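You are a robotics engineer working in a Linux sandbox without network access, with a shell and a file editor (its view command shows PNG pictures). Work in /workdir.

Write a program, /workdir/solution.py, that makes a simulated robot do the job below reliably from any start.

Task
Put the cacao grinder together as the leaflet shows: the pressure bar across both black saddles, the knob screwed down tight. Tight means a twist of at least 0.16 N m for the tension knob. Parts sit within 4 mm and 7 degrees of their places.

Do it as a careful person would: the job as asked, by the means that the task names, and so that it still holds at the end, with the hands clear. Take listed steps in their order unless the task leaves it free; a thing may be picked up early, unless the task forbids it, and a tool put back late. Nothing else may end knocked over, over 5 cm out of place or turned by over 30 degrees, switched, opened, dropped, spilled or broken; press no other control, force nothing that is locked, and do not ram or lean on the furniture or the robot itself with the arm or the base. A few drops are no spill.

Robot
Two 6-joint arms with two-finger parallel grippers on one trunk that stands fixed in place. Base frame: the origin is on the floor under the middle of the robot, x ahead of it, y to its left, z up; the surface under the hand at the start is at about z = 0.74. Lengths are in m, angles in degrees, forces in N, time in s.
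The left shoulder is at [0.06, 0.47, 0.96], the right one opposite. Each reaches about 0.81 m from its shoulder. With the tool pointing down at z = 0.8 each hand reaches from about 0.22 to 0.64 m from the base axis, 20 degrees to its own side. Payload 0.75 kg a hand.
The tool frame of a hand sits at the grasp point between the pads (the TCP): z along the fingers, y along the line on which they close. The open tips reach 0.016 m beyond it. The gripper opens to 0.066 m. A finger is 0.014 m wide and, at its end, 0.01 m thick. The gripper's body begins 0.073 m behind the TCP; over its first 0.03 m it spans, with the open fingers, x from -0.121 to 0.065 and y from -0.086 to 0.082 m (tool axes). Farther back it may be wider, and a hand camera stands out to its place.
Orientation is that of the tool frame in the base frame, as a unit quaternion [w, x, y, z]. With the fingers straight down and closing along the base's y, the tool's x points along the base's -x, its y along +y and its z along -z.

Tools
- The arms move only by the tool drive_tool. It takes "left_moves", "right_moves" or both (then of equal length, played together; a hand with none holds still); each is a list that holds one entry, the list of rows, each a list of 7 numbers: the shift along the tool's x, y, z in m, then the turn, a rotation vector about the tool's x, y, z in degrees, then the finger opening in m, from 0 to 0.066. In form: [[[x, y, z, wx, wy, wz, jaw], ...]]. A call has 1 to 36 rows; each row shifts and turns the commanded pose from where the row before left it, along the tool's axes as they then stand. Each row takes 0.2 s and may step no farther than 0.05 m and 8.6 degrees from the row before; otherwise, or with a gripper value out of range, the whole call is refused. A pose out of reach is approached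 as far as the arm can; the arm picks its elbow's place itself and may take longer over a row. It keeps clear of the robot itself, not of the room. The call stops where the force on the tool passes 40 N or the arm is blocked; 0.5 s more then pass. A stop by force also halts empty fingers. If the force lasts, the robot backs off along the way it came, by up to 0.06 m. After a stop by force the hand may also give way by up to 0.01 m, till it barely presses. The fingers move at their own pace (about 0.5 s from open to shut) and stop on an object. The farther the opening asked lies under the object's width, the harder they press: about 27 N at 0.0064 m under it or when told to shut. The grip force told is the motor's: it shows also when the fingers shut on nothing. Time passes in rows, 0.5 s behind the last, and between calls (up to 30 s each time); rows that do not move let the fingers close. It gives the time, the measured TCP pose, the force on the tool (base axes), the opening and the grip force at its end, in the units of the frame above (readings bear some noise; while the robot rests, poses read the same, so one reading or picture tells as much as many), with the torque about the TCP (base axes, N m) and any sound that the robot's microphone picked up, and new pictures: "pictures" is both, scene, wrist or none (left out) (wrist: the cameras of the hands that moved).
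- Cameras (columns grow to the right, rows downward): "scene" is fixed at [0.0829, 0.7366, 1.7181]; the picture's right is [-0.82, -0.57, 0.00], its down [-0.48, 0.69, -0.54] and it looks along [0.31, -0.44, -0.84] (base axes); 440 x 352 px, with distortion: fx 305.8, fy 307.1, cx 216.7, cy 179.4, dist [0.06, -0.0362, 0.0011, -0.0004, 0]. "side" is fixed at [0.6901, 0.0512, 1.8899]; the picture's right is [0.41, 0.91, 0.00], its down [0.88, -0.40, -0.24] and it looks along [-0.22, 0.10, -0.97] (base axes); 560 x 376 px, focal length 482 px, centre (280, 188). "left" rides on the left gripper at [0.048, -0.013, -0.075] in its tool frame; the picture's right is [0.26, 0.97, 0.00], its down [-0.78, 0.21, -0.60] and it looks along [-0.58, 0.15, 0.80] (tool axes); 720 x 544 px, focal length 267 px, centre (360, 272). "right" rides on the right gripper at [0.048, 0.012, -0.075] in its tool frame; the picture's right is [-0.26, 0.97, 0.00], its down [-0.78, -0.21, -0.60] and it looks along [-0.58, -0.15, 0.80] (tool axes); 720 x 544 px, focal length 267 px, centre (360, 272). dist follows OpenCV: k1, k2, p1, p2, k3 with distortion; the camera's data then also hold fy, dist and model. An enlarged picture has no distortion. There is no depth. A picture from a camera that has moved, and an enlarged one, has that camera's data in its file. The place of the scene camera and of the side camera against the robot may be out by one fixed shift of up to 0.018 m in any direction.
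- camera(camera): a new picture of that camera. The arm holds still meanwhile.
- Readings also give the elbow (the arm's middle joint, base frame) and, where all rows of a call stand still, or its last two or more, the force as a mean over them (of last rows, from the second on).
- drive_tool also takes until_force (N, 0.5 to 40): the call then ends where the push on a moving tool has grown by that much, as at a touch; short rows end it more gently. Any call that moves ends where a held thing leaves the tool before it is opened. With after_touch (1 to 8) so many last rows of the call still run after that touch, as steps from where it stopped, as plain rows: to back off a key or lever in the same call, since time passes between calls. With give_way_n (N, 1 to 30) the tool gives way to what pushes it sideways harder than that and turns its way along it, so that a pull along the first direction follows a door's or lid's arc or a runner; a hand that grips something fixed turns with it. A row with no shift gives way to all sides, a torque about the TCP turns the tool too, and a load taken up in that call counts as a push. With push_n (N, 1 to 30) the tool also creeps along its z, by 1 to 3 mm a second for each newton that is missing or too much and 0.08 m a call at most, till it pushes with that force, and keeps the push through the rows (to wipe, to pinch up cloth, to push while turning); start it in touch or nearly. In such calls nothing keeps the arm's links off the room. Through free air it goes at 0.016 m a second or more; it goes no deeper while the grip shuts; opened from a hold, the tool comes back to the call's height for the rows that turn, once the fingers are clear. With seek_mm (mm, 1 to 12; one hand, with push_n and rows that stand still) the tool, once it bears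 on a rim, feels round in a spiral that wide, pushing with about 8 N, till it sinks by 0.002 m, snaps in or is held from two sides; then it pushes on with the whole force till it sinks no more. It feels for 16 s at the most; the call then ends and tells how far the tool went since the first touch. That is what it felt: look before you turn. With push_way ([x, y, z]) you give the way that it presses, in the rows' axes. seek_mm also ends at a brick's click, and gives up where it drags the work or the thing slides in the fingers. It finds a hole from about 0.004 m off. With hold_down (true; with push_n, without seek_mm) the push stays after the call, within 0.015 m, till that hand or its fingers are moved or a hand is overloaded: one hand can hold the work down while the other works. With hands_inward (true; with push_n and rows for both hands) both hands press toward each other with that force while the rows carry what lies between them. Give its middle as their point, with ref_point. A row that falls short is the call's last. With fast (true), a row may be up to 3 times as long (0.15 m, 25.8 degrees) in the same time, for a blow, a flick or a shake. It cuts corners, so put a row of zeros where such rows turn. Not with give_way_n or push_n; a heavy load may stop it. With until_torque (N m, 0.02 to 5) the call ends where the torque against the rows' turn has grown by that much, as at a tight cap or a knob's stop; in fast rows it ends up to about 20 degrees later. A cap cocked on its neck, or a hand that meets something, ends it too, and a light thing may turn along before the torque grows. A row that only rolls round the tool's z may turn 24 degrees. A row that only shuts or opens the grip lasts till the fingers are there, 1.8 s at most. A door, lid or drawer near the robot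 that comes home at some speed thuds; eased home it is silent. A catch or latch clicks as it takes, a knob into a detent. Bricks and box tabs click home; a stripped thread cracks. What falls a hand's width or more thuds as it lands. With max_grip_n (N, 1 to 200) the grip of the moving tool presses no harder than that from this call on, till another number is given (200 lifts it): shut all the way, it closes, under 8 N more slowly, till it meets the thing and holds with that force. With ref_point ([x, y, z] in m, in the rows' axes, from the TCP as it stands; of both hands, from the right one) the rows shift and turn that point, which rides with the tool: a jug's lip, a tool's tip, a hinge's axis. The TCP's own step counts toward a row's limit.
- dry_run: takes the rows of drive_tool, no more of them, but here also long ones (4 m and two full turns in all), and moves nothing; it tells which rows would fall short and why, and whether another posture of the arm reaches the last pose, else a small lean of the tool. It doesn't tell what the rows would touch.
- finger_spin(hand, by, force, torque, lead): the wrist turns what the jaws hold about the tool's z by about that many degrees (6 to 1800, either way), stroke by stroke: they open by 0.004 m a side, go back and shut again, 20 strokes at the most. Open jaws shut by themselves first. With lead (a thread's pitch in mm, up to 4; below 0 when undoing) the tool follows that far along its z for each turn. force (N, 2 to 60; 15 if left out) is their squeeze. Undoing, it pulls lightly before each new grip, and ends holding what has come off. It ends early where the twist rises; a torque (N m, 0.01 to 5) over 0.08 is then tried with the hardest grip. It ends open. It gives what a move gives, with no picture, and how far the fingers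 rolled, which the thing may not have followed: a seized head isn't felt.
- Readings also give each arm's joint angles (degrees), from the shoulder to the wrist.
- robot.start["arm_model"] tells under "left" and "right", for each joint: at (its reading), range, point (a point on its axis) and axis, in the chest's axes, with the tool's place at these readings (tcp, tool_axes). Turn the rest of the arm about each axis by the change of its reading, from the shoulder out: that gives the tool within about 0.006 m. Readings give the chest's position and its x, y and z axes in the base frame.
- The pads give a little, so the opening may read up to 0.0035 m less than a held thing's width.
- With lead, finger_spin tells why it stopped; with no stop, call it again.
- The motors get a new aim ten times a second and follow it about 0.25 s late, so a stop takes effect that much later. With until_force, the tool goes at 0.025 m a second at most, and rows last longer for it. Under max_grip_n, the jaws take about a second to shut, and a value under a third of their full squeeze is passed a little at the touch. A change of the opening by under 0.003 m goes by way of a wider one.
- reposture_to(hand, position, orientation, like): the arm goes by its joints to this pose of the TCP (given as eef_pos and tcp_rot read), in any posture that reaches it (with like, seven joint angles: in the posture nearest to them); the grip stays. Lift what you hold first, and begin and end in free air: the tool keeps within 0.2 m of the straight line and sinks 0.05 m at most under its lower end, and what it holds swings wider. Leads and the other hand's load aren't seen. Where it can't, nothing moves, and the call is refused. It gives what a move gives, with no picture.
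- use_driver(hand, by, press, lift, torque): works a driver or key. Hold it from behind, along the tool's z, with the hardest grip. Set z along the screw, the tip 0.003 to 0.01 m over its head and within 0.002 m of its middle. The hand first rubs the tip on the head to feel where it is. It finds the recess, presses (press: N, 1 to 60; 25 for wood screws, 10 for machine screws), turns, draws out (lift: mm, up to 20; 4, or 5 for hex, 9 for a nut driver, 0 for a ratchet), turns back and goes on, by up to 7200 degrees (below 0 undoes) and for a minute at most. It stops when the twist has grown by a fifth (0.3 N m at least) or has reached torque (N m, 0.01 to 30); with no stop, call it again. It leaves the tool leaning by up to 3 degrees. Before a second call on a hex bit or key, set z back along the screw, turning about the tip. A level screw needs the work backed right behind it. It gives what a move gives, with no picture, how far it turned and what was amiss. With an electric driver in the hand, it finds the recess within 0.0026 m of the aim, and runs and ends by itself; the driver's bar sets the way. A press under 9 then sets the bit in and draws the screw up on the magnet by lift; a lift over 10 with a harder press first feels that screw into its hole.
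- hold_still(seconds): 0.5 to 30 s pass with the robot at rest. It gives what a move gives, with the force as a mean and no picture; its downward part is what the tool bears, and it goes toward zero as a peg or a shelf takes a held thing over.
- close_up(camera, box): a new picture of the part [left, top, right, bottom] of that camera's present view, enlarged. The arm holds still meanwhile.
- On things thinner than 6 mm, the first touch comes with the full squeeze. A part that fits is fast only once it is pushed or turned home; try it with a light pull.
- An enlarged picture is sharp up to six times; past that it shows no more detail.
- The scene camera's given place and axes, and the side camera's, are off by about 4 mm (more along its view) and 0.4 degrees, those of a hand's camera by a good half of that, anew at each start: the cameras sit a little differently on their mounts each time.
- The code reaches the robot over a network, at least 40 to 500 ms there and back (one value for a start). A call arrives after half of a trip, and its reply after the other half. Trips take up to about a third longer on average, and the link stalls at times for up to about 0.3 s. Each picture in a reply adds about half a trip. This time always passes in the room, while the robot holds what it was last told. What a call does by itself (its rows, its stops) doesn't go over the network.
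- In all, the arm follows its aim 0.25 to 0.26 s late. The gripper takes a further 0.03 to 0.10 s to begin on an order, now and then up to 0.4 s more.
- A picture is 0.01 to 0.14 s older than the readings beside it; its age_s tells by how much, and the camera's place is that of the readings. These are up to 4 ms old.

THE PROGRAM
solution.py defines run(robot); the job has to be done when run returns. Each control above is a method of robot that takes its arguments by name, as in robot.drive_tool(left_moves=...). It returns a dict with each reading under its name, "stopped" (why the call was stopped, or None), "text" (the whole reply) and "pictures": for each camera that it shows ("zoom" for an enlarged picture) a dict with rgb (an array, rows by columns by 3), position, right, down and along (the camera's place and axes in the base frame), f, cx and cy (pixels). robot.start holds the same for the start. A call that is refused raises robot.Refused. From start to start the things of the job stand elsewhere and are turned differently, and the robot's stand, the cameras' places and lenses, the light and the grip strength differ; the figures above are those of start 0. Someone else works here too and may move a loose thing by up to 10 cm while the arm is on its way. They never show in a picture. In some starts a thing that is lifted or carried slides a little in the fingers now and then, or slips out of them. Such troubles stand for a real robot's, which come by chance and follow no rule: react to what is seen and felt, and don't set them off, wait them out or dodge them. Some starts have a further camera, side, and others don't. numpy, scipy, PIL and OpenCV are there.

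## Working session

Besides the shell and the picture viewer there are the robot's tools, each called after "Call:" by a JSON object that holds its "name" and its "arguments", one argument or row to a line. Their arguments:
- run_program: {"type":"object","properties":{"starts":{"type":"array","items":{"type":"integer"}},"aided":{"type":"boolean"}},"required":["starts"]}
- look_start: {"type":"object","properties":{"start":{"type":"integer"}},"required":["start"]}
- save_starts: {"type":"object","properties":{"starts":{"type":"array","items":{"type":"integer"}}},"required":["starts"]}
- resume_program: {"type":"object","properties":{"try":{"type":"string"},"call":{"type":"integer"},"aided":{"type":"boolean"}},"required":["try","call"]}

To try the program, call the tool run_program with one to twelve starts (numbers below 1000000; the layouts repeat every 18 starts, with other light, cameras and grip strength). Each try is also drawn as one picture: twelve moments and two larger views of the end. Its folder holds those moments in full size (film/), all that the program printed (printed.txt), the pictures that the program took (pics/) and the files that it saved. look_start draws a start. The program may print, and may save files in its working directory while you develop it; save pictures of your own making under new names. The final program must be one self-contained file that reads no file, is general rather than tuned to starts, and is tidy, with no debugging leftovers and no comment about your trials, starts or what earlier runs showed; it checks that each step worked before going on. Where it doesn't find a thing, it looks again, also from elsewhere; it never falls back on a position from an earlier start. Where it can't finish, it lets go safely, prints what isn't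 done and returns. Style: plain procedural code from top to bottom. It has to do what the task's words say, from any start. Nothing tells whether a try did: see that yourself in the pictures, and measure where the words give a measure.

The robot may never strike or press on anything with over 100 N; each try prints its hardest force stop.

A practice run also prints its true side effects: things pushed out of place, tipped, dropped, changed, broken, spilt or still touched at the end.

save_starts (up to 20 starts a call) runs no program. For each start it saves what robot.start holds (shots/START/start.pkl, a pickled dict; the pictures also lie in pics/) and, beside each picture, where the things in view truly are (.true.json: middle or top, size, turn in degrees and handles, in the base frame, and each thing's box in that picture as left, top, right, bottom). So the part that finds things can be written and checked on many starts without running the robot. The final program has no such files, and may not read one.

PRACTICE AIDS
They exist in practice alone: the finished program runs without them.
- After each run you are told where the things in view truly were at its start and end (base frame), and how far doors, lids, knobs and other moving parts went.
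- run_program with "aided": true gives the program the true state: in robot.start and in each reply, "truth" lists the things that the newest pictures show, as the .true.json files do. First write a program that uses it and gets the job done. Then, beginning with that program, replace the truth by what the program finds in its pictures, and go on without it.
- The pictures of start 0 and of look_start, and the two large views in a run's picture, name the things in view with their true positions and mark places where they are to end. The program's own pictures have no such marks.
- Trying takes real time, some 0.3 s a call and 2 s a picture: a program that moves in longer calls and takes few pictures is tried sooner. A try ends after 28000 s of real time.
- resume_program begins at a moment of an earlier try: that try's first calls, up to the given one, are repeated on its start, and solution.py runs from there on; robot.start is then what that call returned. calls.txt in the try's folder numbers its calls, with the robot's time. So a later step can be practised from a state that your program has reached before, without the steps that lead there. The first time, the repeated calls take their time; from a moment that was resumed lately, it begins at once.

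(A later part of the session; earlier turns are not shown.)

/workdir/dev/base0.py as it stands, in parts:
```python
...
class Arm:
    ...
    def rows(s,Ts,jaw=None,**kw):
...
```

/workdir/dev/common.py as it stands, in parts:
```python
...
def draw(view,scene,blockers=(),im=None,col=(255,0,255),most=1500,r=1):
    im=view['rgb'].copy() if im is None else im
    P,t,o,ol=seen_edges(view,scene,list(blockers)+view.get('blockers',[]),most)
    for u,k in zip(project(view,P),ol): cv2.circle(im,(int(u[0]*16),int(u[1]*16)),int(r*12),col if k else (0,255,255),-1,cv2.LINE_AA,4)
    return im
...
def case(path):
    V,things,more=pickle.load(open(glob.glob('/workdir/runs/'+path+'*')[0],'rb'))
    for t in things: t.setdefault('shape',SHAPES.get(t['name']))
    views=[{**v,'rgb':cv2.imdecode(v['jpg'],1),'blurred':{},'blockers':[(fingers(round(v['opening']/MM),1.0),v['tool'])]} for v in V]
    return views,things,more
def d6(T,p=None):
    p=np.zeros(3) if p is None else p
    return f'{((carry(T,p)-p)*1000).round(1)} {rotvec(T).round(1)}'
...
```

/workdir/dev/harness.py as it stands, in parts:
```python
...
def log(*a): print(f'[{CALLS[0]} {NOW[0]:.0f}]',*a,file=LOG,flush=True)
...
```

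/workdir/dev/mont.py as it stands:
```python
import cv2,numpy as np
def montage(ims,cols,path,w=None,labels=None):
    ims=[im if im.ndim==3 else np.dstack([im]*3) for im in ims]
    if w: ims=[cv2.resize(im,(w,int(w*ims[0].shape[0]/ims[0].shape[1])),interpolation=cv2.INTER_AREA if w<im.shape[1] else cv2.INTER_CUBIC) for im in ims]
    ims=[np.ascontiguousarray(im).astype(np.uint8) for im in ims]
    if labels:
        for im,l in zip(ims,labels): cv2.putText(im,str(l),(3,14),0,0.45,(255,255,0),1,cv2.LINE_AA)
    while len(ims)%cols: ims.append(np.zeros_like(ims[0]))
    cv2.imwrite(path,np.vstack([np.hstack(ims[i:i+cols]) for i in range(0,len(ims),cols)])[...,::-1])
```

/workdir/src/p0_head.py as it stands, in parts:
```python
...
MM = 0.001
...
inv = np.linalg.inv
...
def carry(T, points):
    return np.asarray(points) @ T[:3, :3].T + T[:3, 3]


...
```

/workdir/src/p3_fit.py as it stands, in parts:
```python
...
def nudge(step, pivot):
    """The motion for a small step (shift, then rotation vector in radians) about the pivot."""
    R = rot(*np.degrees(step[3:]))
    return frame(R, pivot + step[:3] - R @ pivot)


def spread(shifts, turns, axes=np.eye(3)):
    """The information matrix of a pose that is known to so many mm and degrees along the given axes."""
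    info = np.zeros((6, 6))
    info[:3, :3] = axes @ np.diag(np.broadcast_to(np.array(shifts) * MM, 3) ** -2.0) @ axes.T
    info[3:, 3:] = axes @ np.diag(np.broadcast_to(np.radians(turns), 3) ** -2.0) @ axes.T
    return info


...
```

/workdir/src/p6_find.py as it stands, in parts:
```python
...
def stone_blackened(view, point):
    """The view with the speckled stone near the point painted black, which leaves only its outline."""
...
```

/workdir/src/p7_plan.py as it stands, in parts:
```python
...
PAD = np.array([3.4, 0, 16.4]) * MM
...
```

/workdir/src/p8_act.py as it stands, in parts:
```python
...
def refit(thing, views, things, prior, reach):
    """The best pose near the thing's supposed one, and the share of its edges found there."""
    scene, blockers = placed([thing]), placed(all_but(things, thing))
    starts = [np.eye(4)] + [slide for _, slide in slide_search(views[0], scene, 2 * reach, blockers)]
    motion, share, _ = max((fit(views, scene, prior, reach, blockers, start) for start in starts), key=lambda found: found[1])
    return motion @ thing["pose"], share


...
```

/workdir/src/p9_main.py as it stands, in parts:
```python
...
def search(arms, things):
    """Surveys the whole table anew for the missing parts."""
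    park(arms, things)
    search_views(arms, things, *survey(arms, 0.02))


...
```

View /tmp/a.png

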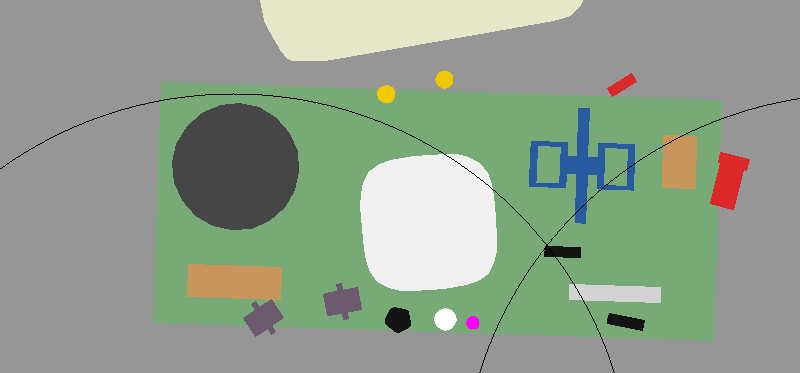

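```bash
cd /workdir && awk '/PLAN runner/{p=1} /PLAN saddle/{p=0} p' runs/037_start3/log.txt | grep -v "refit\|jaw\|CHECKP" | cut -c1-150 | sed -n '8,75p'
```

```text
[239 485]    vert z 851.0 [1.6 1.7 0.7] F [-1.6, -1.0, -9.7] w 51.4 lag [ 0.3 -2.1 -1.2  0.   0.4  0.3]
[239 485]  pick None
[240 490]   travel left True [-1.1  0.5  1.9] [-0.1 -0.1  0.1] q [ 35.  25.  79.  -1.  79. -59.]
[241 490]   hold change (tool axes) [-0.7 -0.2 -0.4] [-0.2 -1.3  0.7] True
[242 490]   carrier cradle [-0.8  0.1 -0.1] [ 0.1 -0.  -0. ] True
[242 490]  over None
[243 493]    vert z 930.7 [-0.4 -0.   0.8] F [2.4, -2.0, 2.6] w 51.4 lag [ 0.   0.1 -0.5  0.   0.1 -0. ]
[244 494]    vert z 925.7 [-0.5 -0.1  0.4] F [2.2, -1.3, 3.8] w 51.4 lag [ 0.   0.2 -0.7  0.1  0.2 -0.1]
[244 494]   settle [-0.4 -0.1  0.4] -> [-0.4 -0.1  0.4] [-0.1 -0.1  0.1] 0
[245 496]    vert z 917.1 [-0.3 -0.4 -1.4] F [3.1, -1.7, 3.2] w 51.4 lag [ 0.  -0.1 -0.6  0.   0.1  0.2]
[246 497]    vert z 906.7 [ 0.5 -0.1  0.3] F [3.0, -1.4, 2.8] w 51.4 lag [ 0.  -0.1 -0.4  0.2  0.  -0.2]
[247 498]    vert z 898.0 [ 0.  -0.1 -0.5] F [2.9, -2.7, 3.3] w 51.4 lag [-0.  -0.3 -0.3  0.1 -0.1  0.1]
[248 499]    vert z 888.5 [-0.1  0.2 -0.3] F [2.0, -1.9, 2.3] w 51.4 lag [ 0.  -0.3 -0.2  0.2 -0.3  0.2]
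[249 500]    vert z 879.2 [-0.7  0.6 -1.6] F [4.1, -1.7, 1.8] w 51.4 lag [ 0.  -0.3 -0.5  0.1 -0.   0.2]
[249 500]   lower [-0.7  0.6  0.9  0.1  0.1 -0.2] F [4.1, -1.7, 1.8]
[251 503]    vert z 937.0 [-0.5 -0.9  0.1] F [-0.4, 2.1, -6.4] w 61.4 lag [-0.1 -2.1 -1.4  0.1  0.5 -0.2]
[253 505]  is_seated True
[253 505] DONE runner  seated [437, 203, 866, 10, -92.0]
[253 505] PLAN runner left 0.4 final tilt 6 0 w 52 from [288. 320. 780.] to [437.  94. 866.] cpu 238
[254 512]   travel left True [-0.6 -0.9 -1.5] [ 0.2  0.4 -0.1] q [ 28.   0. 135.   7.  48.   1.]
[255 512]   lying runner [ 1.7 -0.9  0.1] [-2.8  1.  -0.6] vs flat [0.  0.  0.1] [0. 0. 0.] 0.51
[256 514]    vert z 807.1 [-0.7 -0.5 -0.1] F [2.2, -1.7, 6.1] w 61.3 lag [ 0.   0.3 -0.1  0.2 -0.2 -0.1]
[256 514]   settle [-0.7 -0.5 -0.1] -> [-0.7 -0.5 -0.1] [-0.1  0.3  0. ] 0
[257 515]    vert z 792.1 [-0.3  0.3  0.2] F [3.3, -1.4, 4.6] w 61.3 lag [ 0.2  0.3 -0.   0.1 -0.5 -0.1]
[260 518]   settle [-0.3  0.3  1.2] -> [-0.7  0.6  0.1] [0.2 0.3 0.1] 3
[262 522]    vert z 851.0 [0.9 0.5 0.6] F [-0.6, 1.0, -10.7] w 51.2 lag [ 0.1 -1.6 -1.2  0.1  0.3  0.1]
[262 522]  pick None
[263 531]   travel left True [-1.6  0.8  1.7] [-0.  -0.2  0.1] q [ 44.  37.  58.  -1.  88. 130.]
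[264 531]   hold change (tool axes) [-0.2 -0.2 -1.4] [-0.3 -1.8  0.6] True
[265 531]   carrier cradle [0.7 0.1 0.1] [-0.   0.2 -0.5] True
[265 531]  over None
[266 535]    vert z 930.1 [-0.8 -0.7 -2.2] F [-8.9, 9.2, -3.8] w 51.2 lag [-0.1 -0.3 -0.7  0.1  0.  -0.1]
[267 537]    vert z 925.1 [-0.9 -1.3 -1.5] F [11.6, -12.0, 0.8] w 51.2 lag [-0.1 -1.9 -0.5 -0.1 -0.  -0.1]
[270 540]   settle [-1.  -1.3 -1.5] -> [-1.1 -1.1 -1.7] [ 0.   0.1 -0.4] 3
[271 542]    vert z 914.5 [ 0.5 -1.1  4. ] F [4.4, -2.3, 6.7] w 51.2 lag [-0.  -0.  -0.2  0.1 -0.3 -0.1]
[272 544]    vert z 909.5 [2.1 0.8 5.4] F [9.5, -6.4, 15.6] w 51.2 lag [ 0.2  0.5 -0.4  0.1 -0.  -0.1]
[272 544]   lower [ 2.3  0.7 38.7 -0.4 -0.6  0.2] F [9.5, -6.4, 15.6]
[274 561]   felt [ 2.5  0.8 29.5 -1.8 -1.6  0.4] w 51.2
[275 563]    vert z 896.6 [3.2 0.2 9.5] F [2.9, 1.7, 15.0] w 51.2 lag [ 0.2  0.4  0.2  0.2 -0.6  0.1]
[275 563]   lower [ 3.4  0.1 29.9 -0.4 -0.7  0. ] F [2.9, 1.7, 15.0]
[276 573] STOPPED drive_tool stopped in row 2 (left hand): it sank and bears again, or is held from two sides; the commanded pose is now the measured 
[277 574]   felt [-0.9  0.8 28.3 -1.6 -1.7 -0.4] w 51.2
[278 576]   travel left True [ 1.5 -1.5  6.4] [-0.3 -0.3 -0.2] q [ 44.  37.  58.   0.  86. 129.]
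[279 576]   hold change (tool axes) [-1.4  0.3 -0.8] [0.  1.9 0.1] True
[280 576]   carrier cradle [-0.2 -0.  -0.3] [-0.   0.2 -0.5] True
[280 576]  over None
[281 581]    vert z 929.2 [ 0.9 -0.9 -0.2] F [1.0, -1.0, 1.7] w 51.2 lag [ 0.1 -0.4 -0.2 -0.1  0.  -0.1]
[282 584]    vert z 924.2 [ 0.6  0.1 -0.9] F [2.8, -3.1, 3.1] w 51.2 lag [ 0.  -0.4 -0.4  0.1  0.1  0.2]
[282 584]   settle [ 0.7  0.1 -0.9] -> [ 0.7  0.1 -0.9] [ 0.1 -0.1 -0.3] 0
[283 585]    vert z 914.3 [-0.   0.5  0.8] F [1.9, -2.2, 3.5] w 51.2 lag [ 0.  -0.4  0.1  0.1 -0.5 -0.1]
[284 586]    vert z 906.1 [ 0.8 -0.1  1.4] F [0.1, -1.4, 3.5] w 51.2 lag [ 0.1 -0.3 -0.1  0.  -0.2  0.2]
[285 588]    vert z 898.5 [2.7 1.1 5.3] F [5.8, -3.4, 12.8] w 51.3 lag [ 0.3  0.1  0.1  0.  -0.3  0.2]
[286 589]    vert z 894.7 [3.  2.1 7.9] F [2.5, -0.8, 21.2] w 51.2 lag [ 0.3  0.6  0.5  0.2 -0.8 -0.2]
[286 589]   lower [ 3.2  2.  27.5 -0.2 -0.5  0.4] F [2.5, -0.8, 21.2]
[288 606]   felt [-1.4  2.2 27.  -0.9 -0.8 -3.1] w 51.2
[289 610]   travel left True [-0.5 -0.5 -1.1] [ 0.   0.  -0.2] q [ 44.  38.  57.  -1.  88. 129.]
[290 610]   hold change (tool axes) [-1.7  0.4 -1.1] [0.  2.5 0.9] True
[291 610]   carrier cradle [ 0.4 -0.   0.4] [-0.1 -0.1 -0.4] True
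[291 610]  over None
[292 613]    vert z 928.6 [-0.9  0.4 -2.2] F [-2.6, 1.1, 0.1] w 51.2 lag [ 0.1 -0.4 -0.8 -0.2  0.4  0.1]
[293 615]    vert z 923.6 [-0.3 -0.4  1.5] F [0.3, -0.8, -2.7] w 51.2 lag [ 0.1 -1.7 -0.3 -0.2 -0.   0.2]
[293 615]   settle [-0.3 -0.5  1.5] -> [-0.3 -0.5  1.5] [-0.1  0.2 -0.1] 0
[294 616]    vert z 916.1 [ 0.8 -1.2  1.7] F [2.5, -2.4, 2.7] w 51.2 lag [-0.  -0.4 -0.   0.1 -0.   0.1]
[295 618]    vert z 908.8 [ 0.  -0.8  0. ] F [1.3, -1.4, 2.5] w 51.2 lag [-0.  -0.4 -0.  -0.   0.  -0. ]
[296 619]    vert z 899.8 [1.9 0.1 4.6] F [8.2, -5.9, 13.7] w 51.2 lag [ 0.2 -0.2  0.5 -0.  -0.4  0. ]
[297 620]    vert z 895.4 [2.5 2.  6. ] F [8.6, -6.2, 18.3] w 51.4 lag [ 0.3  0.1  0.7  0.2 -0.8  0.1]
[297 620]   lower [ 2.6  2.  26.8 -0.  -0.3  0.1] F [8.6, -6.2, 18.3]
[299 638]   felt [ 2.7  3.  24.1  0.2  0.  -0.8] w 51.5
```

```bash
cd /workdir/dev && cat > m5.py <<'EOF'
import re,glob,sys,collections,numpy as np
# per final placement: settle residual, then z errors of the lowering steps
for d in sorted(sum((glob.glob(f'/workdir/runs/{r}*') for r in sys.argv[2:]),[])):
    L=open(d+'/log.txt').read().split('\n'); name=None; rows=[]; out=[]
    for l in L:
        m=re.search(r'PLAN (\w+) .* (final|relay)',l)
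        if m: name=m[1] if m[2]=='final' else None
        if name!=sys.argv[1]: continue
        m=re.search(r'settle .* -> \[(.*?)\]',l)
        if m: s=np.array(m[1].split(),float); rows=[]
        m=re.search(r'vert z \S+ \[(.*?)\] F \[(.*?)\]',l)
        if m: rows.append((np.array(m[1].split(),float),float(m[2].split(',')[2])))
        m=re.search(r'lower \[(.*?)\]',l)
        if m: print(d[-11:],'settled',s[:2],'first',rows[0][0][:2],'z',[float(r[0][2]) for r in rows],'F',[round(r[1]) for r in rows],'->',m[1].split()[2]); rows=[]
EOF
python m5.py runner 035 036 037
```

```text
/035_start0 settled [-0.2 -0.5] first [-0.2 -0.9] z [1.0, 2.8, 3.1, 2.6, 2.6, 3.2] F [-1, 3, 3, 3, 2, 3] -> 0.7
/035_start0 settled [ 0.  -0.5] first [ 0.1 -0.9] z [-2.7, -0.0, 3.2] F [-8, 2, 5] -> 3.2
/035_start0 settled [0.8 0.9] first [ 0.5 -0.4] z [1.3, 2.2, 2.2, 2.3, 1.9, 2.1] F [3, 3, 3, 1, 2, 10] -> 0.2
/035_start4 settled [-0.2 -0.3] first [ 2.6 -1.4] z [3.9, 8.3] F [4, 10] -> 41.7
/035_start4 settled [0.4 0.2] first [1.3 0.8] z [2.6, -1.2, 6.1] F [0, 0, -2] -> 31.1
/035_start4 settled [0. 0.] first [2.4 0.3] z [3.0, 3.4, 2.6, 3.8, 3.4, 2.9, 2.7] F [4, 3, 3, 4, 4, 2, 3] -> -0.2
/035_start6 settled [-0.1 -0.6] first [-0.3 -0.4] z [0.7, 0.4, 0.7, 0.4, -0.1, 0.5] F [4, 2, 3, 4, 2, 2] -> 0.3
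/035_start6 settled [ 0.1 -0.5] first [-0.1 -0.1] z [0.4, 1.4, 0.6, 1.8, 1.6, 4.5] F [3, 2, 4, 2, 2, 12] -> 3.
/036_start1 settled [-0.5 -0.3] first [-0.7 -0.4] z [-0.2, -0.0, -0.6, 1.1, -0.6, -0.0] F [3, 3, 4, 3, 3, 7] -> -0.
/036_start1 settled [ 0.2 -0.7] first [ 0.  -2.2] z [-0.3, 0.2, -0.2, 1.1] F [-11, 3, 2, 3] -> 1.1
/036_start1 settled [-1.3  0.3] first [0.3 0.5] z [3.9, 6.1] F [-1, 2] -> 39.5
036_start17 settled [0.5 0.7] first [-0.8 -0.3] z [1.3, 0.8, -0.2, 1.4, 0.5, -0.2, 0.3] F [3, 2, 3, 4, 4, 3, 2] -> 0.3
036_start17 settled [-2.1  2.2] first [-0.9 -0.7] z [4.9, 8.4] F [-2, 1] -> 42.3
036_start17 settled [-2.1  2.2] first [ 1.8 -0.3] z [3.2] F [-2] -> 3.2
/036_start5 settled [0.5 0.2] first [0.5 0. ] z [1.1, 0.5, -0.2, -0.5, -0.0, 0.4] F [3, 2, 3, 2, 1, 2] -> 0.4
/036_start5 settled [-0.1  0.1] first [0.3 0.1] z [0.4, 0.2, 0.6, 0.2, -0.1, 0.8] F [2, 3, 2, 5, 3, 2] -> 0.8
/036_start9 settled [ 0.3 -0. ] first [ 0.4 -0.2] z [-0.6, 1.4, 0.2, 0.0, 0.2, -0.1] F [2, 2, 3, 2, 3, 4] -> -0.1
/036_start9 settled [0.7 0.6] first [-0.8 -0.5] z [3.5, 1.3, 1.0, -3.0, 3.3, 0.7] F [-3, -4, -6, 1, 2, 1] -> 0.7
/037_start1 settled [-0.3 -0.5] first [-0.1 -0.8] z [-0.4, 0.3, 0.1, 0.9, -0.7, 0.6] F [4, 3, 3, 3, 4, 5] -> 0.6
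/037_start1 settled [-0.4  0.4] first [-0.8 -0.4] z [1.9, 1.0, 0.6, 0.1, 0.2, -0.4] F [3, 3, 3, 3, 3, 6] -> -0.4
/037_start2 settled [ 0.6 -0.4] first [-0.1 -0.2] z [-0.5, 0.3, -0.3, 0.4, -0.4, -0.2] F [3, 2, 3, 4, 3, 4] -> -0.2
/037_start2 settled [1.1 0. ] first [2.1 0.3] z [4.7, 3.5, -3.7, -1.7, -2.5, 1.8] F [-4, 0, -1, 1, -1, 1] -> 1.8
/037_start3 settled [-0.4 -0.1] first [-0.3 -0.4] z [-1.4, 0.3, -0.5, -0.3, -1.6] F [3, 3, 3, 2, 2] -> 0.9
/037_start3 settled [-1.1 -1.1] first [ 0.5 -1.1] z [4.0, 5.4] F [7, 16] -> 38.7
/037_start3 settled [-1.1 -1.1] first [3.2 0.2] z [9.5] F [15] -> 29.9
/037_start3 settled [0.7 0.1] first [-0.   0.5] z [0.8, 1.4, 5.3, 7.9] F [4, 4, 13, 21] -> 27.5
/037_start3 settled [-0.3 -0.5] first [ 0.8 -1.2] z [1.7, 0.0, 4.6, 6.0] F [3, 2, 14, 18] -> 26.8
/037_start3 settled [-0.3 -0.5] first [ 0.4 -0.6] z [-1.9, -1.4, 1.3] F [0, 2, 1] -> 1.3
/037_start3 settled [ 0.1 -0.8] first [-0.  -1.1] z [3.2, 0.1, 1.8, 1.1, -1.0, 0.4] F [4, 1, 3, 3, 3, 3] -> 1.1
/037_start7 settled [0.6 0.5] first [ 0.2 -0.6] z [0.9, -2.6, 0.9, 0.8, 0.5, -0.4] F [4, -1, 3, 3, 3, 13] -> -0.4
/037_start7 settled [1.4 0.4] first [1.6 0.1] z [0.3, 2.5, 8.7] F [0, -2, 12] -> 38.4
/037_start7 settled [1.4 0.4] first [2.9 0.7] z [8.0] F [10] -> 33.
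/037_start7 settled [1.4 0.4] first [0.5 0.4] z [-0.6, -0.7, 0.6] F [2, 2, 3] -> 0.6
/037_start7 settled [0.  0.3] first [0.8 0.1] z [1.6, 8.9] F [8, -1] -> 40.1
/037_start7 settled [0.  0.3] first [ 0.2 -1.1] z [9.0] F [17] -> 34.1
/037_start7 settled [0.  0.3] first [0.1 0.5] z [0.8, -2.4, 1.3] F [2, 2, -4] -> 1.2
/037_start7 settled [ 0.3 -0. ] first [ 0.4 -0.3] z [2.7, -0.9, 3.6, 1.4, 1.5, 9.1] F [2, 2, 3, 4, 13, 15] -> 9.9
/037_start7 settled [0.1 0. ] first [0.  0.2] z [-0.2, 1.2, 0.7, 0.9, 8.1] F [0, 3, 2, 2, 16] -> 13.4
/037_start7 settled [0.1 0. ] first [-1.5 -0.4] z [-0.9, -1.6, 1.0] F [0, 1, 3] -> 1.1
/037_start7 settled [ 0.2 -0.3] first [-0.3  0.1] z [-1.3, -0.2, -0.5, 0.1, 9.1] F [2, 3, 6, 4, 6] -> 9.8
/037_start7 settled [ 0.2 -0.3] first [ 1.5 -0.2] z [5.8] F [12] -> 5.7
/037_start7 settled [ 0.1 -0.2] first [-0.2  0.5] z [1.8, 0.1, -0.3, -3.4, 6.2, 9.1] F [0, 2, 2, 0, 8, 16] -> 10.5
/037_start7 settled [ 0.2 -0. ] first [ 0.6 -0. ] z [5.9, 2.2, 2.5, -2.2, 0.8, -2.2, 4.0] F [2, 2, 2, 3, 3, 9, 7] -> 3.8
/037_start7 settled [ 0.2 -0. ] first [-0.9  0.2] z [-0.2, -1.1, 1.0] F [2, 2, 5] -> 1.1
/037_start7 settled [0.9 0.6] first [ 0.9 -0.4] z [2.1, 5.4, 11.0] F [0, 9, 2] -> 42.6
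/037_start7 settled [0.9 0.6] first [ 0.7 -2. ] z [10.9] F [7] -> 37.1
/037_start7 settled [0.9 0.6] first [ 0.1 -3.1] z [11.1] F [11] -> 32.4
/037_start7 settled [-0.5 -0.3] first [-0.1 -0.7] z [0.3, 1.1, 7.9] F [1, 8, 16] -> 29.4
/037_start7 settled [ 0.8 -0.5] first [-0.8  0.4] z [-9.0, 6.9, 8.7] F [3, 9, 20] -> 28.3
/037_start7 settled [ 0.8 -0.5] first [-0.2 -0.2] z [-1.0, 0.4, 0.7] F [1, 2, 2] -> 0.7
/037_start7 settled [-0.2 -0.4] first [ 0.2 -0.3] z [1.2, 7.5] F [2, 10] -> 39.9
/037_start7 settled [-0.2 -0.4] first [-1.9  2. ] z [-5.2, 2.7, 0.9] F [0, -3, 1] -> 0.9
/037_start7 settled [ 0.6 -0.1] first [-1.1 -0.2] z [0.1, -0.1, 0.8, -7.2, 5.6] F [1, -2, 3, 2, 13] -> 5.6
```

```bash
cd /workdir && for d in runs/03[567]*; do echo -n "$d: "; awk '/PLAN runner.*final/{p=1} /PLAN (saddle|runner.*relay)/{p=0} p&&/travel/{l=$0} p&&/over None/{sub(/.*q /,"",l); printf "%s ",l}' $d/log.txt | tr -s ' ' | cut -c1-200; echo; done; grep -h "PULL\|BIG \[" runs/03[567]*/log.txt | sed 's/.*base., array(\(\[[^]]*\]\).*/\1/' | tr '\n' ' '
```

```text
runs/035_start0: [ 12. 27. 74. -0. 80. -78.] [ 54. 42. 75. -12. 57. -114.] [ 23. 32. 66. -0. 83. 113.] 

runs/035_start17: 
runs/035_start4: [ 36. 39. 56. -8. 84. 120.] [ 34. 38. 57. -5. 82. 119.] [ 26. 29. 72. -7. 78. -68.] 

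runs/035_start6: [ 27. 33. 65. -1. 83. 114.] [ 16. 25. 78. -0. 77. -77.] 

runs/035_start9: 
runs/036_start1: [ 30. 40. 54. -3. 89. -66.] [12. 45. 71. -0. 77. 7.] [ 36. 52. 26. 3. 99. 121.] 

runs/036_start17: [ 30. 36. 60. -0. 85. -57.] [ 38. 55. 27. -0. 100. 132.] 

runs/036_start5: [ 38. 27. 75. -1. 81. 132.] [ 29. 17. 91. -2. 76. -58.] 

runs/036_start7: 
runs/036_start9: [ 29. 35. 61. -2. 83. -62.] [ 38. 52. 29. -2. 97. 126.] 

runs/037_start1: [ 32. 25. 78. -3. 80. -58.] [ 40. 39. 54. -3. 89. 130.] 

runs/037_start10: 
runs/037_start2: [ 23. 32. 66. 3. 83. -68.] [ 35. 51. 34. -4. 102. 122.] 

runs/037_start3: [ 35. 25. 79. -1. 79. -59.] [ 44. 37. 58. -1. 88. 130.] [ 44. 37. 58. 0. 86. 129.] [ 44. 38. 57. -1. 88. 129.] [16. 42. 77. -1. 62. 16.] [ 44. 39. 55. -1. 89. 129.] 

runs/037_start7: [23. 32. 66. 3. 79. 32.] [ 19. 53. 29. -1. 89. -152.] [ 19. 49. 36. -2. 84. -152.] [50. 55. 51. 6. 75. 49.] [ 19. 53. 29. -1. 89. -152.] [ 49. 52. 57. -11. 60. 54.] [ 20. 51. 33. -1. 87. -152.] [ 20. 

[532., 317.] [514., 161.] [512., 229.] [515., 295.] [517., 179.] [524., 163.] [515., 162.] [526., 214.] [83 161] PULL [-85.   0.   0.] -53 [633., 238.] [516., 178.] [523., 163.] [102 160] PULL [-65.   0.   0.] -52 [517., 114.] [120 259] PULL [-65.   0.   0.] 45 [522., 214.] [469., 152.] [96 147] PULL [-38.97 -22.5    0.  ] 45 [633., 237.] [122 302] PULL [-56.29  32.5    0.  ] 52 
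```

```bash
cd /workdir/dev && cat > h1.py <<'EOF'
from common import *
ims=[]
for c in sys.argv[1:]:
    r,n=c.split('/'); views,things,more=case(f'{r}/cases/{n}_hold'); x=things[more['index']]; tool=views[0]['tool']; hold=more['hold']
    prior=spread((2,0.4,2),(1.5,5,1.5),tool[:3,:3])
    out=[]
    for V in (views,[stone_blackened(views[0],carry(tool,PAD))]):
        res=[]
        for sw in range(-48,49,8):
            x['pose']=tool@nudge(np.radians([0,0,0,0,sw,0]),PAD)@hold
            p,s=refit(x,V,things,prior,3*MM); res.append((s,sw,p))
        print(c,' '.join(f'{sw}:{s:.2f}' for s,sw,p in res)); b=max(res,key=lambda r:r[0]); print('    best',d6(inv(tool)@b[2]@inv(hold),PAD))
        out.append(cv2.resize(draw(V[0],[(x['shape'],b[2])],r=1.2),None,fx=.45,fy=.45,interpolation=cv2.INTER_AREA))
    ims.append(np.vstack(out))
cv2.imwrite('/tmp/a.png',np.hstack(ims)[...,::-1])
EOF
python h1.py 037_start7/294 037_start3/279 037_start3/290 037_start7/364 037_start3/264
```

```text
037_start7/294 -48:0.31 -40:0.30 -32:0.27 -24:0.25 -16:0.29 -8:0.31 0:0.28 8:0.33 16:0.34 24:0.36 32:0.32 40:0.34 48:0.25
    best [-1.9  0.6 -2.5] [ 0.1 24.9  1.2]
037_start7/294 -48:0.05 -40:0.06 -32:0.06 -24:0.01 -16:0.00 -8:0.00 0:0.00 8:0.00 16:0.00 24:0.00 32:0.00 40:0.00 48:0.00
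    best [ 2.9  0.1 -0.2] [ -0.1 -39.9   0.1]
037_start3/279 -48:0.18 -40:0.21 -32:0.26 -24:0.26 -16:0.28 -8:0.33 0:0.34 8:0.32 16:0.32 24:0.33 32:0.34 40:0.33 48:0.32
    best [-1.3  0.3 -0.8] [0.  1.9 0.1]
037_start3/279 -48:0.01 -40:0.04 -32:0.00 -24:0.00 -16:0.00 -8:0.02 0:0.03 8:0.03 16:0.03 24:0.01 32:0.00 40:0.03 48:0.04
    best [ 7.1  0.2 -1.2] [ -0.  -40.1   0.1]
037_start3/290 -48:0.21 -40:0.20 -32:0.25 -24:0.27 -16:0.29 -8:0.30 0:0.31 8:0.32 16:0.29 24:0.31 32:0.34 40:0.35 48:0.29
    best [-3.5  0.1 -4.3] [-0.1 40.1 -0.8]
037_start3/290 -48:0.00 -40:0.00 -32:0.00 -24:0.00 -16:0.05 -8:0.06 0:0.02 8:0.02 16:0.02 24:0.00 32:0.00 40:0.00 48:0.00
    best [-2.3  0.1 -4. ] [ 0.  -9.9  0. ]
037_start7/364 -48:0.25 -40:0.25 -32:0.25 -24:0.21 -16:0.36 -8:0.48 0:0.55 8:0.32 16:0.33 24:0.31 32:0.29 40:0.30 48:0.25
    best [-0.6 -0.   0.2] [-0.  -3.   0.4]
037_start7/364 -48:0.06 -40:0.04 -32:0.04 -24:0.04 -16:0.05 -8:0.05 0:0.05 8:0.04 16:0.08 24:0.08 32:0.04 40:0.02 48:0.01
    best [-2.4  0.5 -1.1] [-0.1 17.6  1.8]
037_start3/264 -48:0.25 -40:0.22 -32:0.33 -24:0.38 -16:0.40 -8:0.43 0:0.55 8:0.38 16:0.36 24:0.31 32:0.31 40:0.30 48:0.29
    best [-0.2 -0.2 -1.4] [-0.3 -1.8  0.6]
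037_start3/264 -48:0.01 -40:0.00 -32:0.00 -24:0.00 -16:0.05 -8:0.03 0:0.03 8:0.04 16:0.04 24:0.04 32:0.04 40:0.04 48:0.05
    best [-1.3  0.1 -3.8] [ 0.1 51.2  0.1]
```

View /tmp/a.png

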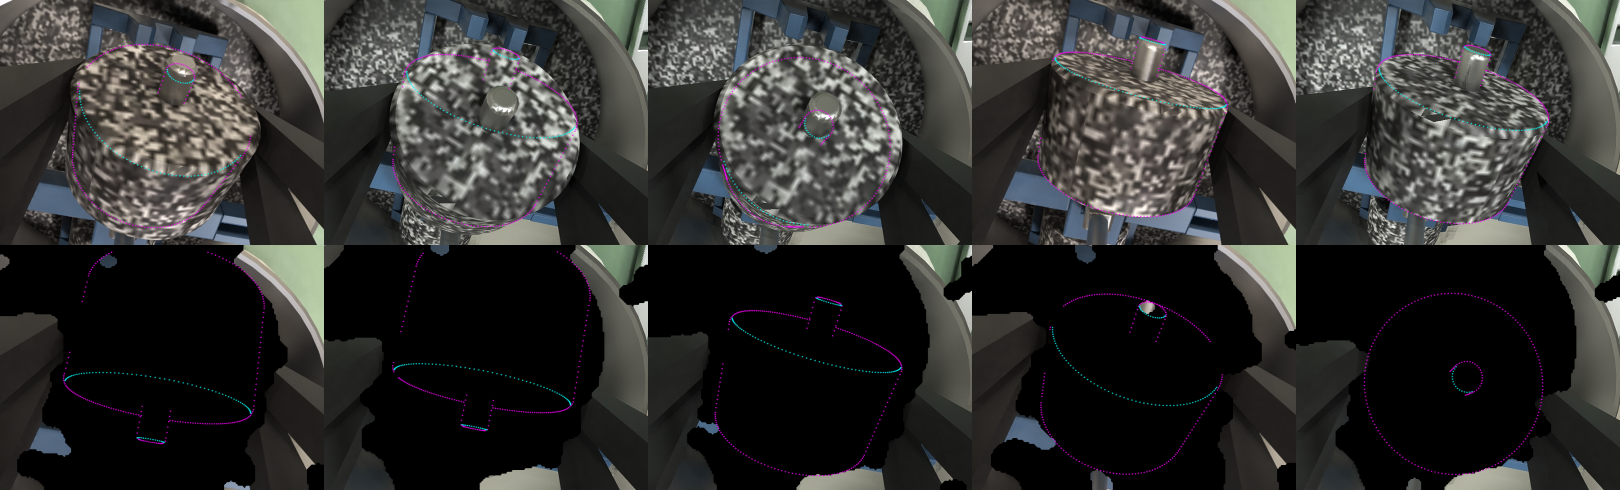

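```bash
cd /workdir && for d in runs/03[567]*; do awk '/refit runner/{s=$NF; if(s>b)b=s} /hold change/{if(b>0)printf "%s ",b; b=0} /is_seated|carrier|lying/{b=0}' $d/log.txt; done; echo; ls runs/037_start2 runs/037_start2/film; cat runs/037_start2/printed.txt | head; ls runs/037_start2/pics | tail -3; grep -h "refit\|is_seated" runs/03[567]*/log.txt | grep -B1 "is_seated" | grep "refit saddle\|refit scraper" | cut -d']' -f2- | tr -s ' ' | awk '{printf "%s;",$0}' | sed 's/refit //g' | cut -c1-2600
```

```text
0.47 0.44 0.49 0.5 0.47 0.55 0.42 0.46 0.51 0.47 0.52 0.56 0.47 0.51 0.42 0.54 0.38 0.51 0.51 0.5 0.5 0.45 0.5 0.47 0.53 0.55 0.35 0.35 0.3 0.8 0.54 0.74 0.49 0.52 0.35 0.59 0.48 0.43 0.59 0.52 0.55 0.54 0.57 0.53 0.54 0.54 0.54 0.54 0.35 0.36 0.37 0.51 0.52 0.61 0.49 
runs/037_start2:
calls.txt
cases
cp
film
film.png
log.txt
moves.pkl
ov
pics
printed.txt
solution.py

runs/037_start2/film:
00_0s.png
01_34s.png
02_64s.png
03_164s.png
04_213s.png
05_302s.png
06_382s.png
07_541s.png
08_685s.png
09_948s.png
10_1109s.png
11_1263s.png
The grinder is put together and its knob is tight.
652_zoom.png
673_zoom.json
673_zoom.png
 saddle [ 0.8 0.5 -1.6] [-1.2 2.8 -0.1] 0.8; saddle [-0.1 0.2 0.1] [ 0.4 -1. -0.2] 0.82; scraper [-0.1 0.5 -1.2] [ 0.6 -0.2 0.1] 0.69; scraper [-0.4 -0.9 -0.3] [-0.7 0.5 -0.1] 0.85; saddle [-0.8 0.8 -1.9] [ 1.7 -0.1 -0.1] 0.74; saddle [ 1.5 1. -0.4] [ 0.6 -0.6 0.9] 0.73; scraper [-0.1 -1. -1.1] [-1.1 0.4 0.4] 0.83; scraper [ 1.1 -0.1 -0.3] [-0.7 -1.9 0.6] 0.76; saddle [ 0.8 -0.9 -1.4] [1.4 0.8 0.4] 0.66; saddle [ 1. -0. -0.8] [ 2.7 1.4 -0.4] 0.72; scraper [-0.6 1.2 -1.7] [0.1 0.6 1.4] 0.8; scraper [ 0.2 0.2 -2.2] [-0.8 -0.6 0.2] 0.89; saddle [-0.4 0.6 -1.7] [ 0.3 0.3 -0.1] 0.76; saddle [-0.7 0.7 -0.6] [-1.9 1.3 -0.2] 0.81; scraper [-0.2 -0.9 -0.5] [-0.7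 0.3 0. ] 0.84; scraper [ 0.1 -0.6 -0.9] [-1. 0.1 -0.4] 0.87; saddle [-0.9 1.4 -1.1] [1.6 0.5 0.9] 0.66; saddle [ 1.4 1.7 -1.5] [-1.7 1.6 -0.1] 0.8; scraper [ 1.1 0.2 -1.3] [-0.3 -0.1 0.1] 0.8; scraper [-1.2 -0.9 -0.9] [-1.1 0.3 0.9] 0.85; saddle [-2.5 -0.3 -1.1] [ 0.5 -1.5 -1.9] 0.85; saddle [ 1.1 -0.2 0.8] [-0.7 2. -0.1] 0.77; scraper [-0.1 0.2 -0.9] [-0.9 0.4 0.7] 0.85; scraper [-0.4 -0.4 -1.2] [ 0. -0. 0.7] 0.75; saddle [ 0.4 -4.1 -1.1] [-0.3 2.2 -0.5] 0.83; saddle [ 0.7 -0.3 -0. ] [-0.5 1.7 0.4] 0.71; saddle [1.2 0.7 0. ] [0.4 2.2 0.1] 0.82; scraper [-0.4 0.1 -1.2] [-0. -0.4 -0. ] 0.79; scraper [ 0.5 0. -1. ] [-1.3 -1. 1.3] 0.79; saddle [ 0.1 0.3 -0.4] [-0.1 0.2 0.2] 0.6; saddle [ 0.5 -1. 0.9] [-2. -0.6 0. ] 0.85; scraper [-0.9 -0.5 -0.8] [0.1 0.3 1.1] 0.72; scraper [ 1.2 1.3 -1. ] [ 0.3 -0.7 0.6] 0.84;
```

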